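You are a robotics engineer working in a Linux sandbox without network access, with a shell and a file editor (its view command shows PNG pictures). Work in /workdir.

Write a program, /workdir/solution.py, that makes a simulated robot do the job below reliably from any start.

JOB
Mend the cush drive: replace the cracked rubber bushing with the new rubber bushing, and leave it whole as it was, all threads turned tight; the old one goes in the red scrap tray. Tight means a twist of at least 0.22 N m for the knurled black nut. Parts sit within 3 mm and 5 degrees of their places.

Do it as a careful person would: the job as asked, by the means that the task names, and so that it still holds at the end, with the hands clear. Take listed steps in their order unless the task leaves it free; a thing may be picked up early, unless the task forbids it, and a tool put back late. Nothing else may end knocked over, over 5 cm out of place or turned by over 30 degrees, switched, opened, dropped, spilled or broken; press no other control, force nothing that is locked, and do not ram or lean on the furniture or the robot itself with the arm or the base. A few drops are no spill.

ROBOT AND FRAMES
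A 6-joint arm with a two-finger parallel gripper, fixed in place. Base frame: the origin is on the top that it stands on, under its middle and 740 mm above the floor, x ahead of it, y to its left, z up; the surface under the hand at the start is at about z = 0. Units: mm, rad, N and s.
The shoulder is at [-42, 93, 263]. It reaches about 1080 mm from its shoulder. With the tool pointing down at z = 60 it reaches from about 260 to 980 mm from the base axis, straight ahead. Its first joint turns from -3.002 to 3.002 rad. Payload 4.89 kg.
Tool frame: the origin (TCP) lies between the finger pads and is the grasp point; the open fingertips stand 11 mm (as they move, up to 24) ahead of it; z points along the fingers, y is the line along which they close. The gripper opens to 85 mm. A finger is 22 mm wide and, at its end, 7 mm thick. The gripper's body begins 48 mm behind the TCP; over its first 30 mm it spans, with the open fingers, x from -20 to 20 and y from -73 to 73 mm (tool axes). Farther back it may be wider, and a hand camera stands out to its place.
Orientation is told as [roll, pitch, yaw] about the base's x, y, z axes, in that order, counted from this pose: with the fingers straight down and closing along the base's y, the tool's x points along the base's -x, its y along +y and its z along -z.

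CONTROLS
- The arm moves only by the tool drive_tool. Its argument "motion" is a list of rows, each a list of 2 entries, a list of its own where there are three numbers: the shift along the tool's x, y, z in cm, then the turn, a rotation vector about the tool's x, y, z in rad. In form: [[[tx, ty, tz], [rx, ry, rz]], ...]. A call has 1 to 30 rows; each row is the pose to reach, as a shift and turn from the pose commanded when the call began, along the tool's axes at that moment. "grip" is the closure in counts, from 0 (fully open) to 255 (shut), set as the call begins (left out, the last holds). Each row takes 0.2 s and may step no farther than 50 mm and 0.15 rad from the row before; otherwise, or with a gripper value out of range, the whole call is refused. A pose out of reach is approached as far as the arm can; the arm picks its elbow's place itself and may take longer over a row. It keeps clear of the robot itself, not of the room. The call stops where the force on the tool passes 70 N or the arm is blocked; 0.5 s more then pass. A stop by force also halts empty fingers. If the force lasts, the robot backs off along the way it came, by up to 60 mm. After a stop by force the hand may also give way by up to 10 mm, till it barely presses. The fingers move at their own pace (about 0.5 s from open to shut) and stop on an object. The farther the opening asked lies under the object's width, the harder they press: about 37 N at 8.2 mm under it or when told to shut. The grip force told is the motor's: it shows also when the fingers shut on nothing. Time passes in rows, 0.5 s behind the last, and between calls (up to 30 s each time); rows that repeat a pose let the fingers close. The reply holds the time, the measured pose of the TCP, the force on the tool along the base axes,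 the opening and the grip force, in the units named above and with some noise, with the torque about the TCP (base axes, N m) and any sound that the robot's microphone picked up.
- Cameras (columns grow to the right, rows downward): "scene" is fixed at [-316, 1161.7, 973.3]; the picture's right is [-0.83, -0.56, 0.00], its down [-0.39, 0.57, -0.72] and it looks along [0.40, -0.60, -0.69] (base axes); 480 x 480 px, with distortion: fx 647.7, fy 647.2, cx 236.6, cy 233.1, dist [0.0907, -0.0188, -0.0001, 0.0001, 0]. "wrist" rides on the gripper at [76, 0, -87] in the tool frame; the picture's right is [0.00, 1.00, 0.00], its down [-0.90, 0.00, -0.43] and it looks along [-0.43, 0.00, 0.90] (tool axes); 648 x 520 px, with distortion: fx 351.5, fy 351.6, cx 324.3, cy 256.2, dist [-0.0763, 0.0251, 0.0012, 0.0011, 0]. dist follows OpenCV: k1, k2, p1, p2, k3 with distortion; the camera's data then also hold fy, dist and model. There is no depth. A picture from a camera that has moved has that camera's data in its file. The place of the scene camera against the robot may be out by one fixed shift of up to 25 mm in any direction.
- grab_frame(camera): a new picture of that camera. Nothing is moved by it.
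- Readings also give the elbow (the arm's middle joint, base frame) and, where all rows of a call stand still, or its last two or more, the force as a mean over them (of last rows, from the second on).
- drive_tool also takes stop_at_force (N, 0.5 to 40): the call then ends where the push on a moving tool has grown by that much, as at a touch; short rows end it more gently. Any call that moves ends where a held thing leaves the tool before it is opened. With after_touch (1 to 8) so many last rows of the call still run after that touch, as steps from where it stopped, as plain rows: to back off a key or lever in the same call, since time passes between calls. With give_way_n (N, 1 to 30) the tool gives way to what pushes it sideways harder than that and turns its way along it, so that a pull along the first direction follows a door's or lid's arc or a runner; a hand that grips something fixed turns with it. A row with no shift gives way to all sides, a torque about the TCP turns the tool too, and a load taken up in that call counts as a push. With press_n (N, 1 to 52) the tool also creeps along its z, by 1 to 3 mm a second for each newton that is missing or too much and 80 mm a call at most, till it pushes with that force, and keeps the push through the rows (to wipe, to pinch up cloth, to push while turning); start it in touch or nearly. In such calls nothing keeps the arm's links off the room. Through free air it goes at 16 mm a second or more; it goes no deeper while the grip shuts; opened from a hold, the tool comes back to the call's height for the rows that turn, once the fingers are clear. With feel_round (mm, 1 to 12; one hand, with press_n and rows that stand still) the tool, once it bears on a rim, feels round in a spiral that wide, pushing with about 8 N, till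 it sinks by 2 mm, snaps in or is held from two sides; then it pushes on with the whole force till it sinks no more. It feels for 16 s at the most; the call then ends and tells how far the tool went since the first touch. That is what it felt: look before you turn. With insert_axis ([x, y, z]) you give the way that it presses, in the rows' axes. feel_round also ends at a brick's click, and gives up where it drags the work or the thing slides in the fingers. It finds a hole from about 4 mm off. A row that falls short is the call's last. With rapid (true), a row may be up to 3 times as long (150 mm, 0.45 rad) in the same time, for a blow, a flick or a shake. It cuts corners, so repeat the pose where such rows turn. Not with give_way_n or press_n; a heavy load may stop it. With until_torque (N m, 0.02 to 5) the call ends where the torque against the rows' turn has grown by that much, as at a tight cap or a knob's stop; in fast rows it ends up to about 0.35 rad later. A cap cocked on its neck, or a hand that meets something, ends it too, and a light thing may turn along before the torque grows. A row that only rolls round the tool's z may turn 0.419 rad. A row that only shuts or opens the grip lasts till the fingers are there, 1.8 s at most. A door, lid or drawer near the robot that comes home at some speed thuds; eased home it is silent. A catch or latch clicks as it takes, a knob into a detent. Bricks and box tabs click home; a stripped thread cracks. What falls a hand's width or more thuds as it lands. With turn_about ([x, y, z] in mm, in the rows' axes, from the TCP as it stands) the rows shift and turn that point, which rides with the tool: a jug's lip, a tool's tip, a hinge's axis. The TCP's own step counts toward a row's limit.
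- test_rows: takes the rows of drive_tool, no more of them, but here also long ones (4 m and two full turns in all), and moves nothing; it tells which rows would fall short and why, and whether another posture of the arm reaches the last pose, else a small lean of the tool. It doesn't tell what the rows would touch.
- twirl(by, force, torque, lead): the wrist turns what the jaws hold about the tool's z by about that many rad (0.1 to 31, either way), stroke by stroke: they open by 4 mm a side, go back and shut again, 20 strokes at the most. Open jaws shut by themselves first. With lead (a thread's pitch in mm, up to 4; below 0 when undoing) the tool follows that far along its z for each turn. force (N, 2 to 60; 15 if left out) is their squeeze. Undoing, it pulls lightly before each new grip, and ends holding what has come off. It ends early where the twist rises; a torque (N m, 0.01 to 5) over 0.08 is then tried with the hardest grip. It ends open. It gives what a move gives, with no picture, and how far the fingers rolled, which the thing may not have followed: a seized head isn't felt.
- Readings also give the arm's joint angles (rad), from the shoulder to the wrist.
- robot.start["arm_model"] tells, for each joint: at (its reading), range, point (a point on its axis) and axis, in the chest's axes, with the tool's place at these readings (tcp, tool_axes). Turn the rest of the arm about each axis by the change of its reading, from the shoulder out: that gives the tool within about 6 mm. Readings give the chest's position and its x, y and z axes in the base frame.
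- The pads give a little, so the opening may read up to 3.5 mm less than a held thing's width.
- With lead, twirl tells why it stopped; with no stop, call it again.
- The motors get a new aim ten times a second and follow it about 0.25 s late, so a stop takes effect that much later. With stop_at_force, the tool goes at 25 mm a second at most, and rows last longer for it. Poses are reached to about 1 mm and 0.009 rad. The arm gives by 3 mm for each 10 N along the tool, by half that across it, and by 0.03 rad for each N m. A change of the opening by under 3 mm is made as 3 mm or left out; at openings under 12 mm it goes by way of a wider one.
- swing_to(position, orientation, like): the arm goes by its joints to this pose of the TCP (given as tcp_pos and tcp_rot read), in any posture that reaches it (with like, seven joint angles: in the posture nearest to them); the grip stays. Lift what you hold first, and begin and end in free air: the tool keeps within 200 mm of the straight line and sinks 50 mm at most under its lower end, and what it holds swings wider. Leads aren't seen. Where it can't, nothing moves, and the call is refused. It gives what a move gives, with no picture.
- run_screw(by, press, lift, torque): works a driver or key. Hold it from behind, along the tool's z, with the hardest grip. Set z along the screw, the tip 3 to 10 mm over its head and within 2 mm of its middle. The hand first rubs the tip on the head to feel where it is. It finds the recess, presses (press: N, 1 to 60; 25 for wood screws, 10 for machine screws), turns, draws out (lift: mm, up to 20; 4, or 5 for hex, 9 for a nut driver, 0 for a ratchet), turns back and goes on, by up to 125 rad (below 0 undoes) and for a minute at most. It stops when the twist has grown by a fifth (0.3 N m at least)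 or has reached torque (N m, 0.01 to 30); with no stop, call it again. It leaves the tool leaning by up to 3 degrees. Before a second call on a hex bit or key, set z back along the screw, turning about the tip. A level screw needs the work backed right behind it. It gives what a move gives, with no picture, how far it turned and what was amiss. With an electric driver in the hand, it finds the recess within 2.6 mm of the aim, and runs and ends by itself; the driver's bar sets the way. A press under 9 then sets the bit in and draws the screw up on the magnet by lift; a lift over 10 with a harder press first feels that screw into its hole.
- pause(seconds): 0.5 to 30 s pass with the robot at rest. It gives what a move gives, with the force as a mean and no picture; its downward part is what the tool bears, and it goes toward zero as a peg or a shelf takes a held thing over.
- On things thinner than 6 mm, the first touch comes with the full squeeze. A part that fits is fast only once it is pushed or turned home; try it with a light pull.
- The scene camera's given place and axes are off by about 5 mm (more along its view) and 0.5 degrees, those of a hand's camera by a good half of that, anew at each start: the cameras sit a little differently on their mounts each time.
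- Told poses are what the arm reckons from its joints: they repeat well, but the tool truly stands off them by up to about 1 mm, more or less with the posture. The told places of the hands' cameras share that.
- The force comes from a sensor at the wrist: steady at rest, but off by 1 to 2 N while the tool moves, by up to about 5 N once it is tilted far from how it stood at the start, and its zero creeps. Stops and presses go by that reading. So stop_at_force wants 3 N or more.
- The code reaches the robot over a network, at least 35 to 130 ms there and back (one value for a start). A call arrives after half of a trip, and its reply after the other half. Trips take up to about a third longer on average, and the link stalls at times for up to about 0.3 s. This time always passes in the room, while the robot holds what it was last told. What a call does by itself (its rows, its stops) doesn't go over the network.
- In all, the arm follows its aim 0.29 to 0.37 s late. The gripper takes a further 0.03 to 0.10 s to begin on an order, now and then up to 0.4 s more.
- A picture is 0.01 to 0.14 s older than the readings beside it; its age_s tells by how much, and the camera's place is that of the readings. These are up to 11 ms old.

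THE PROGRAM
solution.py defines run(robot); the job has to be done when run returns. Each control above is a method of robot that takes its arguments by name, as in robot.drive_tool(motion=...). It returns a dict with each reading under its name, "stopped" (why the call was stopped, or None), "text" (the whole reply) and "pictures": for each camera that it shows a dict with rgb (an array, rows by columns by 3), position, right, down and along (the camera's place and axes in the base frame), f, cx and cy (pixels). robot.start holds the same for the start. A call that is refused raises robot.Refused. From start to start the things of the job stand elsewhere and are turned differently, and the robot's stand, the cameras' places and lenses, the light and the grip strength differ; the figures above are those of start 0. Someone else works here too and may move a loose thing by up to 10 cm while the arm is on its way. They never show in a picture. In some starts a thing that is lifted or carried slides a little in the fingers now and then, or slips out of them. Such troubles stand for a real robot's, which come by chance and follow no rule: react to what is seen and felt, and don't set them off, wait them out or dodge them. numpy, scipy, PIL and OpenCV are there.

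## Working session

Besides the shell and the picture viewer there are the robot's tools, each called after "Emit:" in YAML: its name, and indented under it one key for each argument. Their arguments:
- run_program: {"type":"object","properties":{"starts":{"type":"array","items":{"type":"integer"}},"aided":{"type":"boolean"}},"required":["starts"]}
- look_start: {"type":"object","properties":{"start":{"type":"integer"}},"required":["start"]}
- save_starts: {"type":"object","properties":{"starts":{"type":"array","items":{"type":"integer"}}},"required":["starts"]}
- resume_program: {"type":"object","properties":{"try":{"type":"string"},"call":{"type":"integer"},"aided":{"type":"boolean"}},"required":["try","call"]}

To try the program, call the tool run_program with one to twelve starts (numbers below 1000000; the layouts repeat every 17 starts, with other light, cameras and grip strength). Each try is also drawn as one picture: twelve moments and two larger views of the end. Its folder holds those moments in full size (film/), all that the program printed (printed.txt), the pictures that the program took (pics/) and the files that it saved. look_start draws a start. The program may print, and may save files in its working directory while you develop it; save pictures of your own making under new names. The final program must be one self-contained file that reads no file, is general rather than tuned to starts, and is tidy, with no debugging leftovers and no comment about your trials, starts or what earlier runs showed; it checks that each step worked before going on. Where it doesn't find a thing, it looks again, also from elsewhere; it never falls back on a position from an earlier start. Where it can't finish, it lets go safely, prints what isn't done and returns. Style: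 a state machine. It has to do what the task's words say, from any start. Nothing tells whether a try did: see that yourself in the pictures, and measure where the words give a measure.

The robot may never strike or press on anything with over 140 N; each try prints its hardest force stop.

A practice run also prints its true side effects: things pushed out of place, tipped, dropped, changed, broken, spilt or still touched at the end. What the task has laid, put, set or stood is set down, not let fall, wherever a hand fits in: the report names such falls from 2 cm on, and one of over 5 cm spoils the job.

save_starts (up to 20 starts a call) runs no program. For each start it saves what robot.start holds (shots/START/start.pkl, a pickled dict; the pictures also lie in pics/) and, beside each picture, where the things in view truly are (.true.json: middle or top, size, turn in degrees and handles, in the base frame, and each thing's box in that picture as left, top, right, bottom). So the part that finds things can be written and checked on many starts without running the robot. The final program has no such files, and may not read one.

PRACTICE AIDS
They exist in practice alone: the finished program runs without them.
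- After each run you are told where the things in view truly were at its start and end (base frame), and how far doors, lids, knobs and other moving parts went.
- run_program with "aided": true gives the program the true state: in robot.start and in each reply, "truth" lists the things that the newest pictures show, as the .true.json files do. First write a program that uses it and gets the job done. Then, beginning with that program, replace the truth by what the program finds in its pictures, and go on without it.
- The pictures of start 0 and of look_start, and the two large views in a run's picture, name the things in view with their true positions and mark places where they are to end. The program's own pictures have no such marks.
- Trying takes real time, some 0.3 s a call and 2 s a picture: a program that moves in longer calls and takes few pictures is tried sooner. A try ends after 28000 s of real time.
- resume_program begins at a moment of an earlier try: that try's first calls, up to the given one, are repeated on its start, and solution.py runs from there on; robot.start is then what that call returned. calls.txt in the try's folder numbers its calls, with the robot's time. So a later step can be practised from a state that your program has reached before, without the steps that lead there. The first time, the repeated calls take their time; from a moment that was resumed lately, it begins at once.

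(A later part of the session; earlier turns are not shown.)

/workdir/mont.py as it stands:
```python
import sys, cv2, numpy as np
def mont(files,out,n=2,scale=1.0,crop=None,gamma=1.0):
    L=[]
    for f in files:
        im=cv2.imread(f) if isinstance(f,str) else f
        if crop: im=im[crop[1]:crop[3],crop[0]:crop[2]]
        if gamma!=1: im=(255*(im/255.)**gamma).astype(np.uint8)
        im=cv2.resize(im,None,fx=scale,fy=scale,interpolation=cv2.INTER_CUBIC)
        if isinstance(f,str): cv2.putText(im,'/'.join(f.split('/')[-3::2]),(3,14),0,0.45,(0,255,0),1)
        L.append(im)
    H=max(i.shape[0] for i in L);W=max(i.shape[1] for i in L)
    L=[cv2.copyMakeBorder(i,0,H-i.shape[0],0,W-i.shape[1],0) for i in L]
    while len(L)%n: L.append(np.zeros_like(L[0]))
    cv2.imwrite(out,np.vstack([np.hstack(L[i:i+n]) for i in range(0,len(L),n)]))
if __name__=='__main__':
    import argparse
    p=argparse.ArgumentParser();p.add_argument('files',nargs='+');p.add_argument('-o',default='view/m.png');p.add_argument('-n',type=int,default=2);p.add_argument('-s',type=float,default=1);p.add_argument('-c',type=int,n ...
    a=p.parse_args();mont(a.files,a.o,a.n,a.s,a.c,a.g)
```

```bash
cd /workdir; cat src/c_bench.py src/d_arm.py
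```

```text
class Bench:
    """A map of the bare wood round the drive."""
    STEP = 4.0

    def __init__(self, drive, views):
        self.drive = drive
        self.places = grid(drive, 480, self.STEP)
        self.bare = np.zeros(self.places.shape[:2], bool)
        seen, red = self.bare.copy(), self.bare.copy()
        for view in views:
            wood, shown = self.wood_in(view)
            self.bare |= wood & shown
            seen |= shown
            red |= (view.sample(view.red, at_height(self.places, 0))[0] > 0.5) & shown
        covered = ndimage.binary_closing(seen & ~self.bare, iterations=2)
        covered &= (distance(self.places, drive) > DRIVE_RADIUS + 20) & ~ndimage.binary_dilation(red, iterations=3)
        covered = ndimage.binary_fill_holes(covered)
        cores = self.room_in(covered) > 42
        self.from_large = self.room_in(~cores) - 42 if cores.any() else np.full(cores.shape, np.inf)

    def room_in(self, area):
        return ndimage.distance_transform_edt(area) * self.STEP

    def wood_in(self, view):
        """Where a view shows wood, and where it shows the bench top at all."""
        points = at_height(self.places, 0)
        wood, shown = view.sample(cv2.GaussianBlur(view.wood, (0, 0), 1.5), points)
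        for z in (0, 50, 100):
            passing = points + (view.position - points) * z / view.position[2]
            shown &= distance(passing[..., :2], self.drive) > DRIVE_RADIUS
        return wood > 0.45, shown

    def update(self, view):
        wood, shown = self.wood_in(view)
        self.bare[shown] = wood[shown]

    def lookup(self, field, xy):
        cell = (np.asarray(xy, float) - self.places[0, 0]) / self.STEP
        return ndimage.map_coordinates(field.astype(float), np.atleast_2d(cell).T, order=1, mode='nearest')

    def may_hold_part(self, xy):
        """Whether a thing seen here can be a loose part, and not a piece of the drive or a print on the leaflet."""
        return distance(xy, self.drive) > DRIVE_RADIUS + 5 and self.lookup(self.from_large, xy)[0] > 8

    def room(self, taken):
        """Distance from each place to the nearest thing; taken lists further round things as (xy, radius)."""
        room = self.room_in(np.pad(self.bare, 1))[1:-1, 1:-1]
        for xy, radius in taken:
            room = np.minimum(room, distance(self.places, xy) - radius)
        return room

    def best_spot(self, radius, taken, reachable):
        """A place to set a part down: with room round it, near the drive and away from large things."""
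        spare = self.room(taken) - radius
        score = (np.minimum(spare, 45) + 0.3 * np.minimum(self.from_large, 200)
                 - 0.25 * distance(self.places, self.drive))
        score[(spare < 14) | ~reachable(self.places)] = -np.inf
        if np.isinf(score.max()):
            raise Trouble('there is no free place on the bench')
        return self.places[np.unravel_index(score.argmax(), score.shape)]

    def hand_room(self, xy, yaw, opening, taken):
        """The least gap that fingers, knuckles and camera keep when the hand is down at xy."""
        across = heading(yaw + QUARTER) * [[1], [-1]]
        fingers, knuckles = xy + across * (opening / 2 + 4), xy + across * (opening / 2 + 22)
        camera = xy - 76 * heading(yaw)
        gaps = [distance(fingers, other) - radius - 12 for other, radius in taken]
        gaps += [distance(knuckles, self.drive) - DRIVE_RADIUS - 12, self.lookup(self.from_large, knuckles) - 5,
                 [distance(camera, self.drive) - DRIVE_RADIUS - 15], self.lookup(self.from_large, camera) + 10]
        return np.concatenate(gaps)


# ---------------------------------------------------------------------------------------------------- moving

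def tool_axes(roll, pitch, yaw):
    return Rotation.from_euler('xyz', [roll, pitch, yaw]).as_matrix() @ np.diag([-1.0, 1.0, -1.0])


def closure(width):
    return int(np.clip((85.2 - width) * 3, 0, 255))


class Arm:
    """Drives the tool with its fingers pointing down. Rows count from the commanded pose, so it tracks that."""

    def __init__(self, robot):
        self.robot = robot
        self.reply = robot.start
        self.aim, self.aim_axes = self.position, self.axes
        self.held_width = None
        model = robot.start['arm_model']
        self.pivot = np.array(model['point'][0][:2])
        self.sideways = (np.array(model['tcp'][:2]) - self.pivot) @ model['axis'][1][:2]
        self.wrist_range = model['range'][-1][1] - 0.15
        camera = View(robot.start['pictures']['wrist'])
        self.camera_offset = (camera.position - self.position) @ camera.axes
        self.camera_error = np.zeros(6)

    @property
    def position(self):
        return np.array(self.reply['tcp_pos'], float)

    @property
    def axes(self):
        return tool_axes(*self.reply['tcp_rot'])

    @property
    def yaw(self):
        return self.reply['tcp_rot'][2]

    @property
    def lean(self):
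        return self.reply['tcp_rot'][1]

    @property
    def wrist(self):
        return self.reply['joint angles'][-1]

    @property
    def force(self):
        return np.array(self.reply.get('mean force', self.reply['contact_force']), float)

    def reaches(self, xy):
        return abs(distance(xy, self.pivot) - 570) < 270

    def bearing(self, xy):
        """The first joint's angle with the tool over xy."""
        x, y = xy[:2] - self.pivot
        return np.arctan2(y, x) - np.arcsin(self.sideways / np.hypot(x, y))

    def wrist_for(self, xy, yaw):
        """The wrist's angle that gives the tool this yaw over xy."""
        return wrap(self.wrist + self.bearing(xy) - self.bearing(self.position) - (yaw - self.yaw))

    def yaw_for(self, xy, wrist):
        return self.wrist_for(xy, 0.0) - wrist

    def look(self):
        picture = self.robot.grab_frame(camera='wrist')['pictures']['wrist']
        view = View(picture, self.position + View(picture).axes @ self.camera_offset)
        view.last_row = view.project(self.position + self.axes @ [13, 0, FINGERTIPS])[1]
        return view.remount(self.camera_error)

    def drive(self, rows, **options):
        """Runs rows of (shift, turn) in the tool's axes. Tells whether the stop that was asked for ended them."""
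        motion = [[[float(mm) / 10 for mm in shift], [float(angle) for angle in turn]] for shift, turn in rows]
        self.reply = self.robot.drive_tool(motion=motion, **options)
        stop, short = self.reply['stopped'], 'out of reach' in self.reply['text']
        way = self.aim_axes @ rows[-1][0]
        if stop and 'stop_at_force' in options and 'asked' in stop and not np.any(rows[-1][1]):
            self.aim = self.aim + way * ((self.position - self.aim) @ way) / (way @ way)
        elif stop or short or 'feel_round' in options:
            self.aim, self.aim_axes = self.position, self.axes
        else:
            self.aim = self.aim + way
            self.aim_axes = self.aim_axes @ Rotation.from_rotvec(rows[-1][1]).as_matrix()
        if 'press_n' in options:
            self.aim[2] = self.position[2] - GIVE * self.force[2]
        if self.held_width and self.reply['width'] < self.held_width - 6:
            self.held_width = None
            raise Slipped('the part slipped out of the fingers')
        if short or stop and 'asked' not in stop and 'press_n' not in options:
            raise Trouble(stop or 'a pose was out of reach')
        return bool(stop)

    def move(self, *points, turn=0.0, lean=0.0, **options):
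        """Goes straight from point to point, evenly turning the tool's yaw and leaning it (camera up if positive)."""
        swing = np.hypot(turn, lean - self.lean)
        path = [self.aim]
        for point in points:
            count = int(np.ceil(max(distance(point, path[-1]) / 48, swing / 0.13 / len(points), 1)))
            path += list(np.linspace(path[-1], point, count + 1)[1:])
        attitudes = np.linspace([0, self.lean, self.yaw], [0, lean, self.yaw + turn], len(path))
        rows = [((point - self.aim) @ self.aim_axes,
                 Rotation.from_matrix(self.aim_axes.T @ tool_axes(*attitude)).as_rotvec())
                for point, attitude in zip(path[1:], attitudes[1:])]
        self.drive(rows + rows[-1:], **options)
        lag = Rotation.from_matrix(self.axes @ self.aim_axes.T).as_rotvec()
        self.aim = self.aim + 0.2 * (self.position - self.aim)
        self.aim_axes = Rotation.from_rotvec(0.3 * lag).as_matrix() @ self.aim_axes

    def roll(self, angle, rise=0.0, step=0.41, hold=0, **options):
        """Turns the wrist (clockwise from above if positive) while rising along the tool's own axis."""
        count = int(np.ceil(max(abs(angle) / step, abs(rise) / 48, 1)))
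        parts = np.linspace(0, 1, count + 1)[0 if 'grip' in options else 1:]
        rows = [([0, 0, -rise * part], [0, 0, angle * part]) for part in parts]
        return self.drive(rows + rows[-1:] * hold, **options)

    def rise_to(self, z):
        if self.position[2] < z - 2:
            self.roll(0, z - self.aim[2], hold=1)

    def go(self, xy, z, yaw, clear=0.0):
        """Goes up to the clear height, across and down; of a yaw beyond the wrist's range it takes the nearest."""
        top = max(clear, z)
        wrist = np.clip(self.wrist_for(xy, yaw), -self.wrist_range, self.wrist_range)
        turn = self.wrist + wrap(self.bearing(xy) - self.bearing(self.position)) - wrist
        self.rise_to(top)
        if abs(turn) > 0.6:
            rolled = np.clip(self.wrist - turn, -self.wrist_range, self.wrist_range) - self.wrist
            if distance(self.aim[:2], xy) < 2 and z >= clear and abs(self.aim[2] - z) < 2:
                self.roll(rolled, hold=1)
                return
            self.roll(rolled)
            turn += rolled
        points = [at_height(xy, top)] + [at_height(xy, top), at_height(xy, z)] * bool(top > z + 1)
        self.move(*points, turn=turn)

    def feel(self, length, force, gently=0.0):
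        """Goes down (or up, by a negative length) till a touch, and slowly over the last stretch."""
        slow = min(gently, abs(length))
        stops = np.sign(length) * np.r_[np.linspace(0, abs(length) - slow, int((abs(length) - slow) / 48) + 2)[1:],
                                        np.linspace(abs(length) - slow, abs(length), int(slow / 2) + 1)[1:]]
        down = np.array([0, 0, -1.0]) @ self.aim_axes
        return self.drive([(down * stop, np.zeros(3)) for stop in stops], stop_at_force=force)

    def open_to(self, width, roll=0.0, rise=0.0):
        self.held_width = None
        self.roll(roll, rise, grip=closure(width))

    def shut_on(self, width, lightly=False):
        """Shuts the fingers and tells whether a thing of this width is between them."""
        self.roll(0, grip=closure(width - 2.5 if lightly else 0))
        if abs(self.reply['width'] - width) < 3.5:
            self.held_width = width
        return self.held_width is not None
```

```bash
cd /workdir; cat src/e_job.py src/z_tail.py
```

```text
# ---------------------------------------------------------------------------------------------------- the job

class Place(Enum):
    DRIVE = 'in the drive'
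    BENCH = 'on the bench'
    TRAY = 'in the scrap tray'
    HAND = 'in the hand'


class State(Enum):
    FIND_DRIVE = auto()
    TRUE_CAMERA = auto()
    SURVEY = auto()
    NEXT_MOVE = auto()
    FIND_CRACKED = auto()
    UNSCREW = auto()
    TAKE_OUT = auto()
    SEARCH = auto()
    PICK_UP = auto()
    PARK = auto()
    SCRAP = auto()
    FIT = auto()
    SCREW_ON = auto()
    TIGHTEN = auto()
    RECOVER = auto()
    FINISH = auto()
    GIVE_UP = auto()
    DONE = auto()


@dataclass(eq=False)
class Part:
    name: str
    shape: Shape
    place: Place
    xy: np.ndarray = None      # where it was last seen or set down
    yaw: float = 0.0
    spot: np.ndarray = None    # its place to wait on the bench

    @property
    def opening(self):
        return self.shape.width + 12


class Job:
    def __init__(self, robot):
        self.robot = robot
        self.arm = Arm(robot)
        self.nut = Part('nut', NUT, Place.DRIVE)
        self.collar = Part('collar', COLLAR, Place.DRIVE)
        self.carrier = Part('sprocket carrier', CARRIER, Place.DRIVE)
        self.cracked = Part('cracked bushing', BUSHING, Place.DRIVE)
        self.new = Part('new bushing', BUSHING, Place.BENCH)
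        self.parts = [self.nut, self.collar, self.carrier, self.cracked, self.new]
        self.moves = [(self.nut, Place.BENCH), (self.collar, Place.BENCH), (self.carrier, Place.BENCH),
                      (self.cracked, Place.TRAY), (self.new, Place.DRIVE), (self.carrier, Place.DRIVE),
                      (self.collar, Place.DRIVE), (self.nut, Place.DRIVE)]
        self.axle = self.drive_yaw = self.pocket = self.tray = self.bench = None
        self.survey_views = []
        self.hang = 0.0            # how far the held part's foot is under the TCP
        self.held_yaw = 0.0        # the held part's yaw less the tool's
        self.troubles = Counter()

    def run(self, state=State.FIND_DRIVE):
        while state is not State.DONE:
            try:
                state = getattr(self, state.name.lower())()
            except (Trouble, self.robot.Refused) as trouble:
                print(f'{state.name}: {trouble}')
                self.troubles[len(self.moves)] += 1
                if state is State.GIVE_UP:
                    state = State.DONE
                elif self.bench is None or self.troubles[len(self.moves)] > 5:
                    state = State.GIVE_UP
                else:
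                    state = State.RECOVER

    # What the states share

    @property
    def part(self):
        return self.moves[0][0]

    @property
    def passing(self):
        """The TCP's height at which the hand and its load clear the drive."""
        return PASSING_HEIGHT + max(FINGERTIPS, self.hang if self.arm.held_width else 0)

    def go(self, xy, z, yaw):
        near = distance(self.arm.position[:2], xy) < 15 and abs(wrap(yaw - self.arm.yaw)) < 0.3
        self.arm.go(xy, z, yaw, 0 if near else self.passing)

    def seat(self, part):
        return self.pocket if part.shape is BUSHING else self.axle

    def taken(self):
        """The round places on the bench that the other parts take up or are going to."""
        others = [part for part in self.parts if part is not self.part]
        standing = [(part.xy, part.shape.radius + 5) for part in others
                    if part.place is Place.BENCH and part.xy is not None]
        return standing + [(part.spot, part.shape.radius + 5) for part in others
                           if part.place is Place.DRIVE and part.spot is not None]

    def easiest(self, xy, yaws):
        """Of several yaws, the one within the wrist's range that takes the least turning."""
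        wrists = np.array([self.arm.wrist_for(xy, yaw) for yaw in yaws])
        return yaws[np.argmin(abs(wrists - self.arm.wrist) + 10 * (abs(wrists) > self.arm.wrist_range - 0.35))]

    def seat_yaw(self, part):
        """The tool's yaw for taking a part out of the drive or putting it in."""
        if part.shape is BUSHING:
            inward = self.axle - self.pocket
            return np.arctan2(inward[1], inward[0])
        if part is self.carrier:
            if part.place is Place.HAND:
                return self.easiest(self.axle, self.drive_yaw - self.held_yaw + np.pi * np.arange(2))
            return self.easiest(self.axle, self.drive_yaw + QUARTER * np.arange(4))
        return self.arm.yaw_for(self.axle, -STROKE / 2) if part is self.nut else self.arm.yaw

    def bench_yaw(self, part, xy, yaws):
        """Of several yaws for the hand at a place on the bench, the easiest among those with the most room."""
        room = [self.bench.hand_room(xy, yaw, part.opening, self.taken()) for yaw in yaws]
        room = np.array([np.minimum(gaps, 25).sum() + np.minimum(gaps.min(), 25) for gaps in room])
        room -= 1000 * (abs(np.array([self.arm.wrist_for(xy, yaw) for yaw in yaws])) > self.arm.wrist_range - 0.2)
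        return self.easiest(xy, yaws[room > room.max() - 4])

    def grasp(self, part, xy, foot, yaw):
        """From above, lowers the open fingers round a part and shuts them."""
        shape, arm = part.shape, self.arm
        above = at_height(xy, foot + shape.height + FINGERTIPS + 6)
        arm.move(above, turn=wrap(yaw - arm.yaw))
        if arm.feel(arm.position[2] - foot - shape.grip, 7) and arm.position[2] > foot + shape.grip + 2.5:
            raise Trouble(f'the fingers met something on their way to the {part.name}')
        if not arm.shut_on(shape.width):
            raise Trouble(f'the fingers missed the {part.name}')
        self.hang, self.held_yaw = arm.position[2] - foot, part.yaw - arm.yaw

    def set_down(self, part, xy, yaw, floor):
        """Lowers the held part till it stands, lets go and rises."""
        arm = self.arm
        self.go(xy, floor + self.hang + 45, yaw)
        touched = arm.feel(51, 4, gently=12)
        if not touched or arm.position[2] - self.hang > floor + 14:
            raise Trouble(f'the {part.name} did not come to stand where it should')
        part.xy, part.yaw = arm.position[:2], arm.yaw + self.held_yaw
        arm.open_to(part.opening)
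        arm.rise_to(self.passing)

    def free_spot(self, part):
        """Picks a place on the bench for the part and makes sure, from above, that it is still free."""
        radius = max(part.shape.radius, 28)
        for _ in range(4):
            if part.spot is None:
                part.spot = self.bench.best_spot(radius, self.taken(), self.arm.reaches)
            self.go(part.spot, 240, self.arm.yaw)
            view = self.arm.look()
            view.last_row -= 45 * (part.place is Place.HAND)
            self.bench.update(view)
            if self.bench.lookup(self.bench.room(self.taken()), part.spot)[0] > radius + 8:
                return
            part.spot = None
        raise Trouble(f'no place was found to set the {part.name} down')

    def sightings(self, view, part, centre, reach):
        """Places on the bench where the view shows the part, leaving out those of the other parts."""
        if part is self.carrier:
            places = sprocket_places(view, centre, reach, 0)
        else:
            places = small_parts(view, part.shape, centre, reach)
        return [xy for xy in places if self.bench.may_hold_part(xy) and self.arm.reaches(xy)
                and (self.tray is None or distance(xy, self.tray) > 60)]

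    def miss_in_view(self, view, part, xy, foot):
        """How far the part seems to lie from where it should, or None if it does not show there."""
        seen, share = match_edges(view, part.shape, at_height(xy, foot), 9)
        return seen[:2] - xy if share > 0.3 else None

    def pull_test(self):
        """Whether the thread holds the nut against a light pull."""
        self.arm.roll(0, hold=2)
        resting = self.arm.force[2]
        self.arm.roll(0, 2.0, hold=3)
        holds = self.arm.force[2] < resting - 2.0
        self.arm.roll(0, -2.0)
        return holds

    def regrip(self, wrist, lightly=False):
        """Lets go of the nut on the axle and takes it again with the wrist at this angle."""
        self.arm.open_to(self.nut.opening, roll=wrist - self.arm.wrist)
        if not self.arm.shut_on(NUT.width, lightly):
            raise Trouble('the fingers missed the nut')

    # The states

    def find_drive(self):
        """Goes above what looks like the sprocket. If nothing does, the hand feels its way to other viewpoints."""
        arm = self.arm
        home, bearing = arm.position[:2], np.arctan2(*(arm.position[:2] - arm.pivot)[::-1])
        vantages = [home] + [arm.pivot + 480 * heading(bearing + side) for side in (0, 0.7, -0.7)]
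        for vantage in [None] + vantages:
            if vantage is None:
                views = [View(self.robot.start['pictures']['scene'])]
            else:
                arm.rise_to(500)
                arm.move(at_height(vantage, 500), stop_at_force=8)
                views = [arm.look(), View(self.robot.grab_frame(camera='scene')['pictures']['scene'])]
            guesses = [xy for view in views for xy in sprocket_places(view, (0, 0), 900, CARRIER.seat, 5)]
            for guess in filter(arm.reaches, guesses):
                arm.go(guess, SURVEY_HEIGHT, arm.yaw)
                view = arm.look()
                for xy in sprocket_places(view, guess, 60, CARRIER.seat, 2):
                    pose = carrier_pose(view, xy, CARRIER.seat)
                    if pose:
                        (self.axle, self.drive_yaw), self.survey_views = pose, [view]
                        return State.TRUE_CAMERA
        raise Trouble('the drive was not found')

    def true_camera(self):
        arm = self.arm
        high = [wrap(arm.wrist + third) for third in (TURN / 3, -TURN / 3)]
        poses = [(SURVEY_HEIGHT, wrist) for wrist in sorted(high, reverse=True)]
        poses += [(215, wrist) for wrist in (-2.1, 0.0, 2.1)]
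        spare = [(250, 1.0), (250, -1.0), (250, -2.8)]
        views, above = list(self.survey_views), self.axle
        for z, wrist in poses + spare:
            arm.go(above, z, arm.yaw_for(above, wrist))
            views.append(arm.look())
            if len(views) <= len(poses):
                continue
            for _ in range(2):
                sightings = []
                for view in views:
                    view.remount(arm.camera_error)
                    for xy in sprocket_places(view, self.axle, 20, CARRIER.seat, 2)[:1]:
                        for bolt in find_bolts(view, xy, CARRIER.seat)[1].values():
                            index = distance(bolt_places(xy, self.drive_yaw), bolt[:2]).argmin()
                            sightings.append((view, index, view.project(bolt)))
                arm.camera_error, self.axle, self.drive_yaw, miss = true_camera(sightings, self.axle, self.drive_yaw)
            if len(sightings) >= 14 and miss < 0.7:
                self.survey_views = [view.remount(arm.camera_error) for view in views]
                return State.SURVEY
        raise Trouble('the pictures of the drive do not agree with each other')

    def survey(self):
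        """Maps the bench, and notes the tray, the new bushing and a place for the carrier."""
        self.bench = Bench(self.axle, self.survey_views)
        self.tray = find_tray(self.survey_views, self.axle, 450)
        seen = [xy for view in self.survey_views for xy in self.sightings(view, self.new, self.axle, 400)]
        if seen:
            self.new.xy = max(seen, key=lambda xy: np.sum(distance(seen, xy) < 6))
        self.survey_views = []
        self.carrier.yaw = self.drive_yaw
        self.carrier.spot = self.bench.best_spot(CARRIER.radius, self.taken(), self.arm.reaches)
        return State.NEXT_MOVE

    def next_move(self):
        if not self.moves:
            return State.FINISH
        part, goal = self.moves[0]
        if part.place is goal:
            self.moves.pop(0)
            return State.NEXT_MOVE
        if part.place is Place.HAND:
            return {Place.BENCH: State.PARK, Place.TRAY: State.SCRAP, Place.DRIVE: State.FIT}[goal]
        if part.place is not Place.DRIVE:
            return State.SEARCH if part.xy is None else State.PICK_UP
        if part is self.cracked and self.pocket is None:
            return State.FIND_CRACKED
        return State.UNSCREW if part is self.nut else State.TAKE_OUT

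    def find_cracked(self):
        """Picks out the bushing whose rubber has gone brown."""
        pockets = bolt_places(self.axle, self.drive_yaw)
        yaws = self.drive_yaw + QUARTER * np.arange(4)
        warmth = []
        for z in (240, 215, 260):
            yaw = self.easiest(self.axle, yaws)
            yaws = yaws[yaws != yaw]
            self.go(self.axle, z, yaw)
            view = self.arm.look()
            warmth.append([face_tone(view, BUSHING, at_height(xy, BUSHING.seat))[0] for xy in pockets])
            second, first = np.sort(np.mean(warmth, 0))[-2:]
            if first > second + 0.2:
                break
        if first < second + 0.08:
            raise Trouble('none of the bushings looks cracked')
        self.pocket = pockets[np.mean(warmth, 0).argmax()]
        return State.NEXT_MOVE

    def unscrew(self):
        arm, nut = self.arm, self.nut
        arm.open_to(nut.opening)
        self.go(self.axle, self.passing, arm.yaw_for(self.axle, STROKE / 2))
        self.grasp(nut, self.axle, NUT.seat, arm.yaw)
        arm.roll(-STROKE, PITCH * STROKE / TURN)
        for strokes in range(2, 16):
            self.regrip(STROKE / 2)
            arm.roll(-STROKE, PITCH * STROKE / TURN)
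            if strokes >= 7 and not self.pull_test():
                nut.place = Place.HAND
                if arm.feel(-(AXLE_TOP + 4 + self.hang - arm.position[2]), 12):
                    raise Trouble('the nut hangs on the axle')
                return State.NEXT_MOVE
        raise Trouble('the nut does not come off')

    def take_out(self):
        arm, part = self.arm, self.part
        if part is self.carrier:
            self.free_spot(part)
        arm.open_to(part.opening - 2 * (part.shape is BUSHING))
        self.go(self.seat(part), self.passing, self.seat_yaw(part))
        self.grasp(part, self.seat(part), part.shape.seat, arm.yaw)
        part.place = Place.HAND
        if arm.feel(part.shape.seat - part.shape.entry - 3, 40):
            raise Trouble(f'the {part.name} sticks')
        return State.NEXT_MOVE

    def search(self):
        """Looks for the part from above its last place and then from all round the drive."""
        arm, part = self.arm, self.part
        around = self.axle + 150 * heading(QUARTER * np.arange(4))
        vantages = [(part.xy, 250)] * (part.xy is not None) + [(xy, SURVEY_HEIGHT) for xy in (self.axle, *around)]
        for xy, z in vantages:
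            for _ in range(2):
                self.go(xy, z, self.easiest(xy, arm.yaw + np.array([2.1, -2.1])))
                seen = self.sightings(arm.look(), part, xy, 400)
                if seen:
                    part.xy = seen[0]
                    return State.PICK_UP
        raise Trouble(f'the {part.name} was not found')

    def pick_up(self):
        arm, part = self.arm, self.part
        carrier = part is self.carrier
        arm.open_to(part.opening + 2)
        for _ in range(4):
            yaw = self.bench_yaw(part, part.xy, part.yaw + QUARTER * np.arange(4) if carrier
                                 else np.linspace(0, TURN, 16, endpoint=False))
            self.go(part.xy, part.shape.height + (135 if carrier else 85), yaw)
            view = arm.look()
            seen = self.sightings(view, part, part.xy, 125)
            if not seen:
                return State.SEARCH
            xy, turned = min(seen, key=lambda place: distance(place, part.xy)), 0.0
            if carrier:
                pose = carrier_pose(view, xy, 0)
                if pose:
                    xy, turned = pose[0], wrap(pose[1] - part.yaw, QUARTER)
                else:
                    turned = None
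            moved, part.xy = distance(xy, part.xy), xy
            if turned is not None:
                part.yaw += turned
                if moved < 8 and abs(turned) < 0.15:
                    self.grasp(part, xy, 0, yaw + turned)
                    part.place = Place.HAND
                    return State.NEXT_MOVE
        raise Trouble(f'the {part.name} could not be made out')

    def park(self):
        part = self.part
        if part is not self.carrier:
            self.free_spot(part)
        yaw = self.bench_yaw(part, part.spot, self.arm.yaw + np.linspace(0, TURN, 16, endpoint=False))
        self.set_down(part, part.spot, yaw, 0)
        part.place = Place.BENCH
        return State.NEXT_MOVE

    def scrap(self):
        arm, part = self.arm, self.part
        vantages = [xy for xy in (self.tray, self.axle, *(self.axle + 150 * heading(QUARTER * np.arange(4))))
                    if xy is not None]
        for index, xy in enumerate(vantages):
            self.go(xy, SURVEY_HEIGHT if index else 260, arm.yaw)
            found = find_tray([arm.look()], xy, 400)
            if found is not None:
                self.tray = found
                self.set_down(part, found, arm.yaw, 4)
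                part.place = Place.TRAY
                return State.NEXT_MOVE
        raise Trouble('the scrap tray was not found')

    def fit(self):
        """Sets the held part over its seat and lowers it till it is home."""
        arm, part = self.arm, self.part
        shape, seat = part.shape, self.seat(part)
        self.go(seat, shape.entry + self.hang + 16, self.seat_yaw(part))
        offset = self.miss_in_view(arm.look(), part, arm.position[:2], arm.position[2] - self.hang)
        print('offset', offset)
        if offset is None or distance(offset, 0) < 2.2:
            offset = np.zeros(2)
        aim = seat - offset
        turn = wrap(self.drive_yaw - self.held_yaw - arm.yaw, QUARTER) if part is self.carrier else 0.0
        arm.move(at_height(aim, shape.entry + self.hang + 6), turn=turn)
        home = AXLE_TOP - 3.5 if part is self.nut else shape.seat + 2
        for attempt in range(4):
            if attempt:
                arm.roll(0, hold=2, press_n=12, feel_round=4)
            gap = arm.position[2] - self.hang - (home - 2)
            arm.feel(gap + 6, 6 + 4 * (part is self.carrier), gently=12)
            if arm.position[2] - self.hang < home:
                break
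        else:
            raise Trouble(f'the {part.name} does not go home')
        if part is self.nut:
            return State.SCREW_ON
        arm.open_to(part.opening - 2 * (shape is BUSHING))
        arm.rise_to(self.passing + 25)
        part.place, part.spot = Place.DRIVE, None
        miss = self.miss_in_view(arm.look(), part, seat, shape.seat)
        print('seat check', miss)
        return State.NEXT_MOVE

    def screw_on(self):
        """Starts the nut on the thread under a light push, and runs it down in a grip that slips before it strains."""
        arm = self.arm
        for attempt in range(4):
            if attempt:
                self.regrip(-STROKE / 2)
            arm.roll(STROKE, press_n=5)
            arm.roll(0, 1.5)
            if self.pull_test():
                break
        else:
            raise Trouble('the nut does not take the thread')
        arm.open_to(self.nut.opening)
        arm.move(at_height(self.axle, arm.position[2]))
        for _ in range(12):
            self.regrip(-STROKE / 2, lightly=True)
            if arm.roll(STROKE, -PITCH * STROKE / TURN, until_torque=0.12):
                return State.TIGHTEN
        raise Trouble('the nut does not come down to its seat')

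    def tighten(self):
        arm = self.arm
        self.regrip(min(arm.wrist, 0.0))
        twist = []
        for _ in range(24):
            arm.roll(0.04, hold=2)
            twist.append(arm.reply['torque'][2])
            if twist[-1] >= TIGHTEN_TO:
                break
        print('twist', twist)
        arm.open_to(self.nut.opening)
        self.nut.place = Place.DRIVE
        return State.NEXT_MOVE

    def recover(self):
        arm, part = self.arm, self.part
        if arm.held_width or part.place is not Place.HAND:
            return State.GIVE_UP
        arm.open_to(part.opening + 2)
        arm.rise_to(260)
        part.place, part.xy = Place.BENCH, arm.position[:2]
        return State.SEARCH

    def finish(self):
        self.arm.rise_to(215)
        print('nut check', self.miss_in_view(self.arm.look(), self.nut, self.axle, NUT.seat))
        self.arm.rise_to(SURVEY_HEIGHT)
        print('The cush drive is mended.')
        return State.DONE

    def give_up(self):
        for part, goal in self.moves:
            print(f'Not done: the {part.name} is not {goal.value}.')
        self.arm.rise_to(SURVEY_HEIGHT)
        return State.DONE


def run(robot):
    Job(robot).run()
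```

```bash
cd /workdir; cat mk.py dev.py tv.py an.py; cat /tmp/t5.py
```

```text
"""mk.py [final] | [stop=STATE] [resume=runs/xxx:call] [patch=file]"""
import sys, glob
src=''.join(open(f).read() for f in sorted(glob.glob('/workdir/src/*.py')))
a=dict(x.split('=') if '=' in x else (x,1) for x in sys.argv[1:])
if 'final' not in a:
    cfg=''
    if 'stop' in a: cfg+=f"_STOP_AT = {a['stop']!r}\n"
    if 'resume' in a:
        r,c=a['resume'].split(':'); f=glob.glob(f'/workdir/runs/{r}*/**/state_{c}.txt',recursive=True)[0]
        cfg+=f"_RESUME = ({c}, {open(f).read()!r})\n"
    src+=open('/workdir/dev.py').read().replace('#CONFIG\n',cfg)
    if 'patch' in a: src+='\n'+open(a['patch']).read()
compile(src,'s','exec'); open('/workdir/solution.py','w').write(src); print(len(src.split('\n')),'lines')


# ======== development wrapper ========
import json as _json, pickle as _pickle, base64 as _b64, zlib as _zlib, time as _time, traceback as _tb
np.set_printoptions(precision=1, suppress=True, linewidth=200)
_STOP_AT = None
_RESUME = None
#CONFIG
_TRACE = open('trace.txt', 'w')
_print = print


def _trace(*a):
    _print(*a, file=_TRACE, flush=True)


def print(*a):
    _trace(*a)
    if str(a[0]).split(' ')[0] not in ('offset', 'seat', 'nut', 'twist', 'dbg'): _print(*a)


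_NAMES = {'nut': 'knurled black nut', 'collar': 'axle collar', 'sprocket carrier': 'gold sprocket carrier',
          'cracked bushing': 'cracked rubber bushing', 'new bushing': 'new rubber bushing'}


class _Spy:
    def __init__(s, robot):
        s.r = robot; s.start = robot.start; s.Refused = robot.Refused; s.n = _RESUME[0] if _RESUME else 0
        s.job = None; s.state = ''; s.last = robot.start; s.log = open('log.jsonl', 'w'); s.moves = open('moves.jsonl', 'w')

    def __getattr__(s, name):
        def call(**kw):
            s.n += 1
            r = getattr(s.r, name)(**kw)
            if name == 'grab_frame':
                T = r.get('truth', [])
                j = s.job
                s.log.write(_json.dumps(dict(n=s.n, state=s.state, part=j.moves[0][0].name if j.moves else '', cam=kw['camera'],
                    tcp=list(s.last['tcp_pos']), rot=list(s.last['tcp_rot']), width=s.last['width'], err=list(j.arm.camera_error),
                    off=list(j.arm.camera_offset), hang=j.hang, axle=None if j.axle is None else list(j.axle), yaw=j.drive_yaw, truth=T), default=float) + '\n')
                s.log.flush()
                me = [t for t in T if j.moves and t['name'] == _NAMES[j.moves[0][0].name]]
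                _trace(f'  {s.n} PIC', *[(t['centre'], t['yaw'], t['tilt']) for t in me])
            else:
                s.last = r
                s.moves.write(_json.dumps(dict(n=s.n, state=s.state, part=s.job.moves[0][0].name if s.job.moves else '', tcp=r['tcp_pos'], rot=r['tcp_rot'], w=r['width'], held=s.job.arm.held_width, pics=list(r.get('pictures') or []),
                    truth={t['name']: [t['centre'], t['yaw'], t['tilt']] for t in r.get('truth', []) if 'centre' in t}), default=float) + '\n'); s.moves.flush()
                extra = [l[:230] for l in r['text'].split('\n') if not l.startswith(('chest', 'elbow', 'joint', 'clock', 'tcp_', 'contact_f', 'mean f', 'torque', 'width', 'finger_f', 'stopped in row', 'stops so far'))]
                st = r['stopped']
                st = '' if not st else 'TOUCH' if 'changed by as much' in st else 'TORQUE' if 'torque grew' in st else st
                o = {k: v for k, v in kw.items() if k != 'motion'}
                _trace(f"  {s.n} t{r['clock']} {len(kw.get('motion', []))}r {o or ''} p{r['tcp_pos']} r{r['tcp_rot']} q{r['joint angles'][-1]:.1f} F{r.get('mean force', r['contact_force'])} T{r['torque'][2]} w{r['width']} {st} {extra or ''}".replace(', ', ','))
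            return r
        return call


def run(robot):
    spy = _Spy(robot)
    if _RESUME:
        job = Job.__new__(Job); job.__dict__, armdict, state = _load(_RESUME[1])
        job.robot = spy; job.arm = Arm.__new__(Arm); job.arm.__dict__ = armdict; job.arm.robot = spy
        if 'tcp_pos' in robot.start: job.arm.reply = robot.start
        spy.last = job.arm.reply
        for k, v in Job(_Fake(spy)).__dict__.items() if False else (): job.__dict__.setdefault(k, v)
    else:
        job = Job(spy); state = State.FIND_DRIVE
    spy.job = job
    for st in State:
        name = st.name.lower()
        if hasattr(job, name):
            def wrapped(f=getattr(job, name), st=st):
                if st is not State.NEXT_MOVE:
                    spy.state = st.name
                    _trace(f'== {st.name} {job.moves[0][0].name if job.moves else ""} (after call {spy.n})')
                    try: open(f'state_{spy.n}.txt', 'w').write(_dump(job, st))
                    except Exception as e: print('no dump', e)
                    if _STOP_AT and st.name == _STOP_AT: return State.DONE
                out = f()
                if st is State.SURVEY:
                    _trace('axle', job.axle.round(2).tolist(), 'yaw', round(np.degrees(job.drive_yaw), 2), 'cam', job.arm.camera_error[:3], job.arm.camera_error[3:] * 1000, 'tray', job.tray, 'new', job.new.xy, 'spot', job.carrier.spot)
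                return out
            setattr(job, name, wrapped)
    try:
        job.run(state)
    except Exception:
        print(_tb.format_exc())


def _dump(job, st):
    def enc(v):
        if isinstance(v, Part): return ('P', job.parts.index(v))
        if isinstance(v, Place): return ('L', v.name)
        if isinstance(v, Bench): return ('B', {k: x for k, x in v.__dict__.items() if k != 'places'})
        if isinstance(v, (list, tuple)): return ('l' if isinstance(v, list) else 't', [enc(x) for x in v])
        if isinstance(v, View): return ('v', None)
        return ('v', v)
    parts = [{k: (x.name if isinstance(x, Place) else [NUT, COLLAR, CARRIER, BUSHING].index(x) if isinstance(x, Shape) else x) for k, x in p.__dict__.items()} for p in job.parts]
    d = {k: enc(v) for k, v in job.__dict__.items() if k not in ('robot', 'arm') and not callable(v)}
    if job.bench is not None:
        d['bench'][1]['from_large'] = np.clip(job.bench.from_large, -100, 400).round().astype(np.int16)
    arm = {k: v for k, v in job.arm.__dict__.items() if k != 'robot'}
    arm['reply'] = {k: v for k, v in arm['reply'].items() if k not in ('pictures', 'truth')}
    return _b64.b64encode(_zlib.compress(_pickle.dumps((parts, d, arm, st.name)))).decode()


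def _load(text):
    parts, d, arm, st = _pickle.loads(_zlib.decompress(_b64.b64decode(text)))
    P = []
    for p in parts:
        q = Part(p['name'], [NUT, COLLAR, CARRIER, BUSHING][p['shape']], Place[p['place']])
        q.__dict__.update({k: v for k, v in p.items() if k not in ('shape', 'place')}); P.append(q)
    def dec(e):
        k, v = e
        if k == 'P': return P[v]
        if k == 'L': return Place[v]
        if k == 'B':
            b = Bench.__new__(Bench); b.__dict__.update(v); b.places = grid(b.drive, (len(b.bare) // 2) * b.STEP, b.STEP); return b
        if k in 'lt': return (list if k == 'l' else tuple)(dec(x) for x in v)
        return v
    return {k: dec(v) for k, v in d.items()}, arm, State[st]
"""offline helpers"""
import json, glob, pickle, numpy as np, cv2, os
np.set_printoptions(precision=2,suppress=True,linewidth=170)
_src=''.join(open(f).read() for f in sorted(glob.glob('/workdir/src/[a-y]_*.py')))
exec(compile(_src,'main','exec'))
def loadpic(path):
    path=path.replace('.png','')
    d=json.load(open(path+'.json')); d['rgb']=cv2.imread(path+'.png')[:,:,::-1].copy(); return d
def truth(s):
    return {t['name']:t for f in ('scene','wrist') for t in json.load(open(f'/workdir/shots/{s}/pics/000_{f}.true.json'))['things']}
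def classes(v):
    im=np.zeros(v.rgb.shape,np.float32)
    for k,c in (('wood',(60,90,130)),('red',(0,0,255)),('gold',(0,220,255)),('plain',(255,255,255))):
        im+=getattr(v,k)[...,None]*np.array(c,np.float32)
    return np.clip(im,0,255).astype(np.uint8)
from mont import mont
SH={'nut':NUT,'collar':COLLAR,'sprocket carrier':CARRIER,'cracked bushing':BUSHING,'new bushing':BUSHING,'':NUT}
NAMES = {'nut': 'knurled black nut', 'collar': 'axle collar', 'sprocket carrier': 'gold sprocket carrier','cracked bushing': 'cracked rubber bushing', 'new bushing': 'new rubber bushing','':'knurled black nut'}
def runlog(r):
    d=glob.glob(f'/workdir/runs/{r}*')[0] if not os.path.isdir(r) else r
    L=[json.loads(l) for l in open(d+'/log.jsonl')]
    F=[f for f in sorted(glob.glob(d+'/pics/*.png')) if not os.path.basename(f).startswith('000')][-len(L):]
    for l,f in zip(L,F): l['file']=f
    for l in L: l['dir']=d; l['T']={t['name']:t for t in l['truth']}
    return {l['n']:l for l in L}
def getview(l,err=None):
    pic=loadpic(l['file'])
    tcp=np.array(l['tcp']); v=View(pic,tcp+View(pic).axes@np.array(l['off']))
    v.last_row=v.project(tcp+tool_axes(*l['rot'])@[13,0,FINGERTIPS])[1]
    return v.remount(np.array(l['err'] if err is None else err))
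def over(v,shape,feet,half=55,s=4,g=.7):
    c=v.project(feet[0]+[0,0,shape.height/2 if shape is not CARRIER else 42]).round().astype(int); im=cv2.copyMakeBorder(v.rgb[...,::-1],200,200,200,200,0)
    im=im[c[1]+200-half:c[1]+200+half,c[0]+200-half:c[0]+200+half]; im=cv2.resize((255*(im/255.)**g).astype(np.uint8),None,fx=s,fy=s,interpolation=cv2.INTER_CUBIC)
    for foot,col in zip(feet,((0,255,0),(0,0,255),(255,0,0))):
        for e,o in [(e,OUTWARD) for e in shape.edges]:
            for u in (v.project(foot+e.radius*o+[0,0,e.height])-c+half+.5)*s-.5: cv2.circle(im,(int(round(u[0])),int(round(u[1]))),1,col,-1)
    return im

def radii(v,sh,foot):
    out=[]
    for e in sh.edges:
        r=np.arange(e.radius-2,e.radius+2,.1); p=np.array([v.sample(v.channels[e.channel],foot+x*OUTWARD+[0,0,e.height])[0] for x in r])
        d=e.sign*(p[4:]-p[:-4]); out.append(round(float(np.median(r[2:-2][d.argmax(0)])),2))
    return out
def crop(l,c3,half=45,size=240,g=.7,img=None):
    v=getview(l); c=v.project(np.array(c3,float)).round().astype(int); c=np.clip(c,-100,700)
    im=cv2.copyMakeBorder(v.rgb[...,::-1] if img is None else img(v),300,300,300,300,0)[c[1]+300-half:c[1]+300+half,c[0]+300-half:c[0]+300+half]
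    return cv2.resize((255*(im/255.)**g).astype(np.uint8),(size,size),interpolation=cv2.INTER_CUBIC)
def sheet(ims,n,out='view/a.png'):
    ims=list(ims); ims+=[ims[0]*0]*(-len(ims)%n); cv2.imwrite(out,np.vstack([np.hstack(ims[i:i+n]) for i in range(0,len(ims),n)]))
"""an.py RUN: slides and moved things"""
import json,glob,sys,numpy as np
from scipy.spatial.transform import Rotation as R
N={'nut': 'knurled black nut', 'collar': 'axle collar', 'sprocket carrier': 'gold sprocket carrier','cracked bushing': 'cracked rubber bushing', 'new bushing': 'new rubber bushing','':''}
for d in sorted(glob.glob(f'runs/{sys.argv[1]}_*')):
    L=[json.loads(l) for l in open(d+'/moves.jsonl')]
    last={};rel0=None;out=[]
    for l in L:
        me=N[l['part']]
        A=R.from_euler('xyz',l['rot']).as_matrix()@np.diag([-1.,1,-1])
        if l['held'] and l['w']>10 and me in l['truth'] and l['state'] not in('UNSCREW','SCREW_ON','TIGHTEN'):
            c,yaw,tilt=l['truth'][me]; rel=np.r_[(np.array(c)-l['tcp'])@A,(yaw-np.degrees(l['rot'][2])+180)%360-180,tilt]
            if rel0 is not None and rel0[0]==me and (abs(rel-rel0[1])[:3].max()>1.8 or abs(rel-rel0[1])[3:].max()>2.5): out.append(f"  slide {l['n']} {l['state']} {l['part']} {(rel-rel0[1]).round(1).tolist()} w{l['w']} z{l['tcp'][2]}")
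            rel0=(me,rel)
        elif not l['held']: rel0=None
        for k,v in l['truth'].items():
            if k=='black rubber bushing': continue
            if k in last and not(k==me and (l['held'] or last[k][2])) and np.linalg.norm(np.array(v[0])-last[k][0][0])>4: out.append(f"  moved {last[k][1]}..{l['n']} {l['state']} {l['part']}: {k} {last[k][0]} -> {v}")
            last[k]=(v,l['n'],k==me and l['held'])
    print(d); print('\n'.join(out))
import sys; sys.path.insert(0,'/workdir')
from tv import *
S={'knurled black nut':NUT,'axle collar':COLLAR,'new rubber bushing':BUSHING,'cracked rubber bushing':BUSHING}
yaws=np.linspace(0,TURN,36,endpoint=False)
def one(l,name):
    t=l['T'][name]; v=getview(l); c=np.array(t['centre']); sh=S[name]
    if not v.sample(v.red,c[None]+[[25,25,0],[-25,25,0],[25,-25,0],[-25,-25,0]])[1].all() or c[2]>22: return
    B=blobs(v,sh,c[:2],60); b=min(B,key=lambda p:distance(p,c[:2])) if B else c[:2]
    E=[match_edges(v,o,at_height(b,0),18) for o in SMALL_SHAPES]
    U=[outline_match(v,o,b)[0] for o in SMALL_SHAPES]
    Ly=[max(((*outline_match(v,o,b,y),y) for y in yaws),key=lambda x:x[0]) for o in SMALL_SHAPES]
    k=SMALL_SHAPES.index(sh); ly=Ly[k]
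    tone=[float(np.median(v.sample(ch,at_height(grid(ly[1],4,1),2*sh.radius-1))[0])) for ch in v.tone] if t['tilt']==90 else None
    tone=(tone[0]+tone[1],tone[2]) if tone else face_tone(v,sh,E[k][0])
    f=lambda a:' '.join('%.2f'%x for x in a)
    print(l['dir'][-11:],l['n'],name[:7],t['tilt'],'d%d'%distance(v.position,c),'blob',len(B) and round(distance(b,c[:2])),'E',f([e[1] for e in E]),'U',f(U),'L',f([x[0] for x in Ly]),'|',('%.1f %d'%(distance(ly[1],c[:2]),np.degrees(ly[2]))) if t['tilt']==90 else '%.1f'%distance(E[k][0][:2],c[:2]),'tone',f(tone),('boss %.2f'%boss_shadow(v,E[0][0])) if sh is NUT else '')
if __name__=='__main__':
  for r,names,n0 in (('022',['knurled black nut','axle collar'],0),('019',['new rubber bushing'],105),('runs/018_start13',['new rubber bushing'],114)):
    for n,l in runlog(r).items():
        for name in names:
            if n>=n0 and name in l['T'] and (r!='022' or NAMES[l['part']]==name): one(l,name)
```

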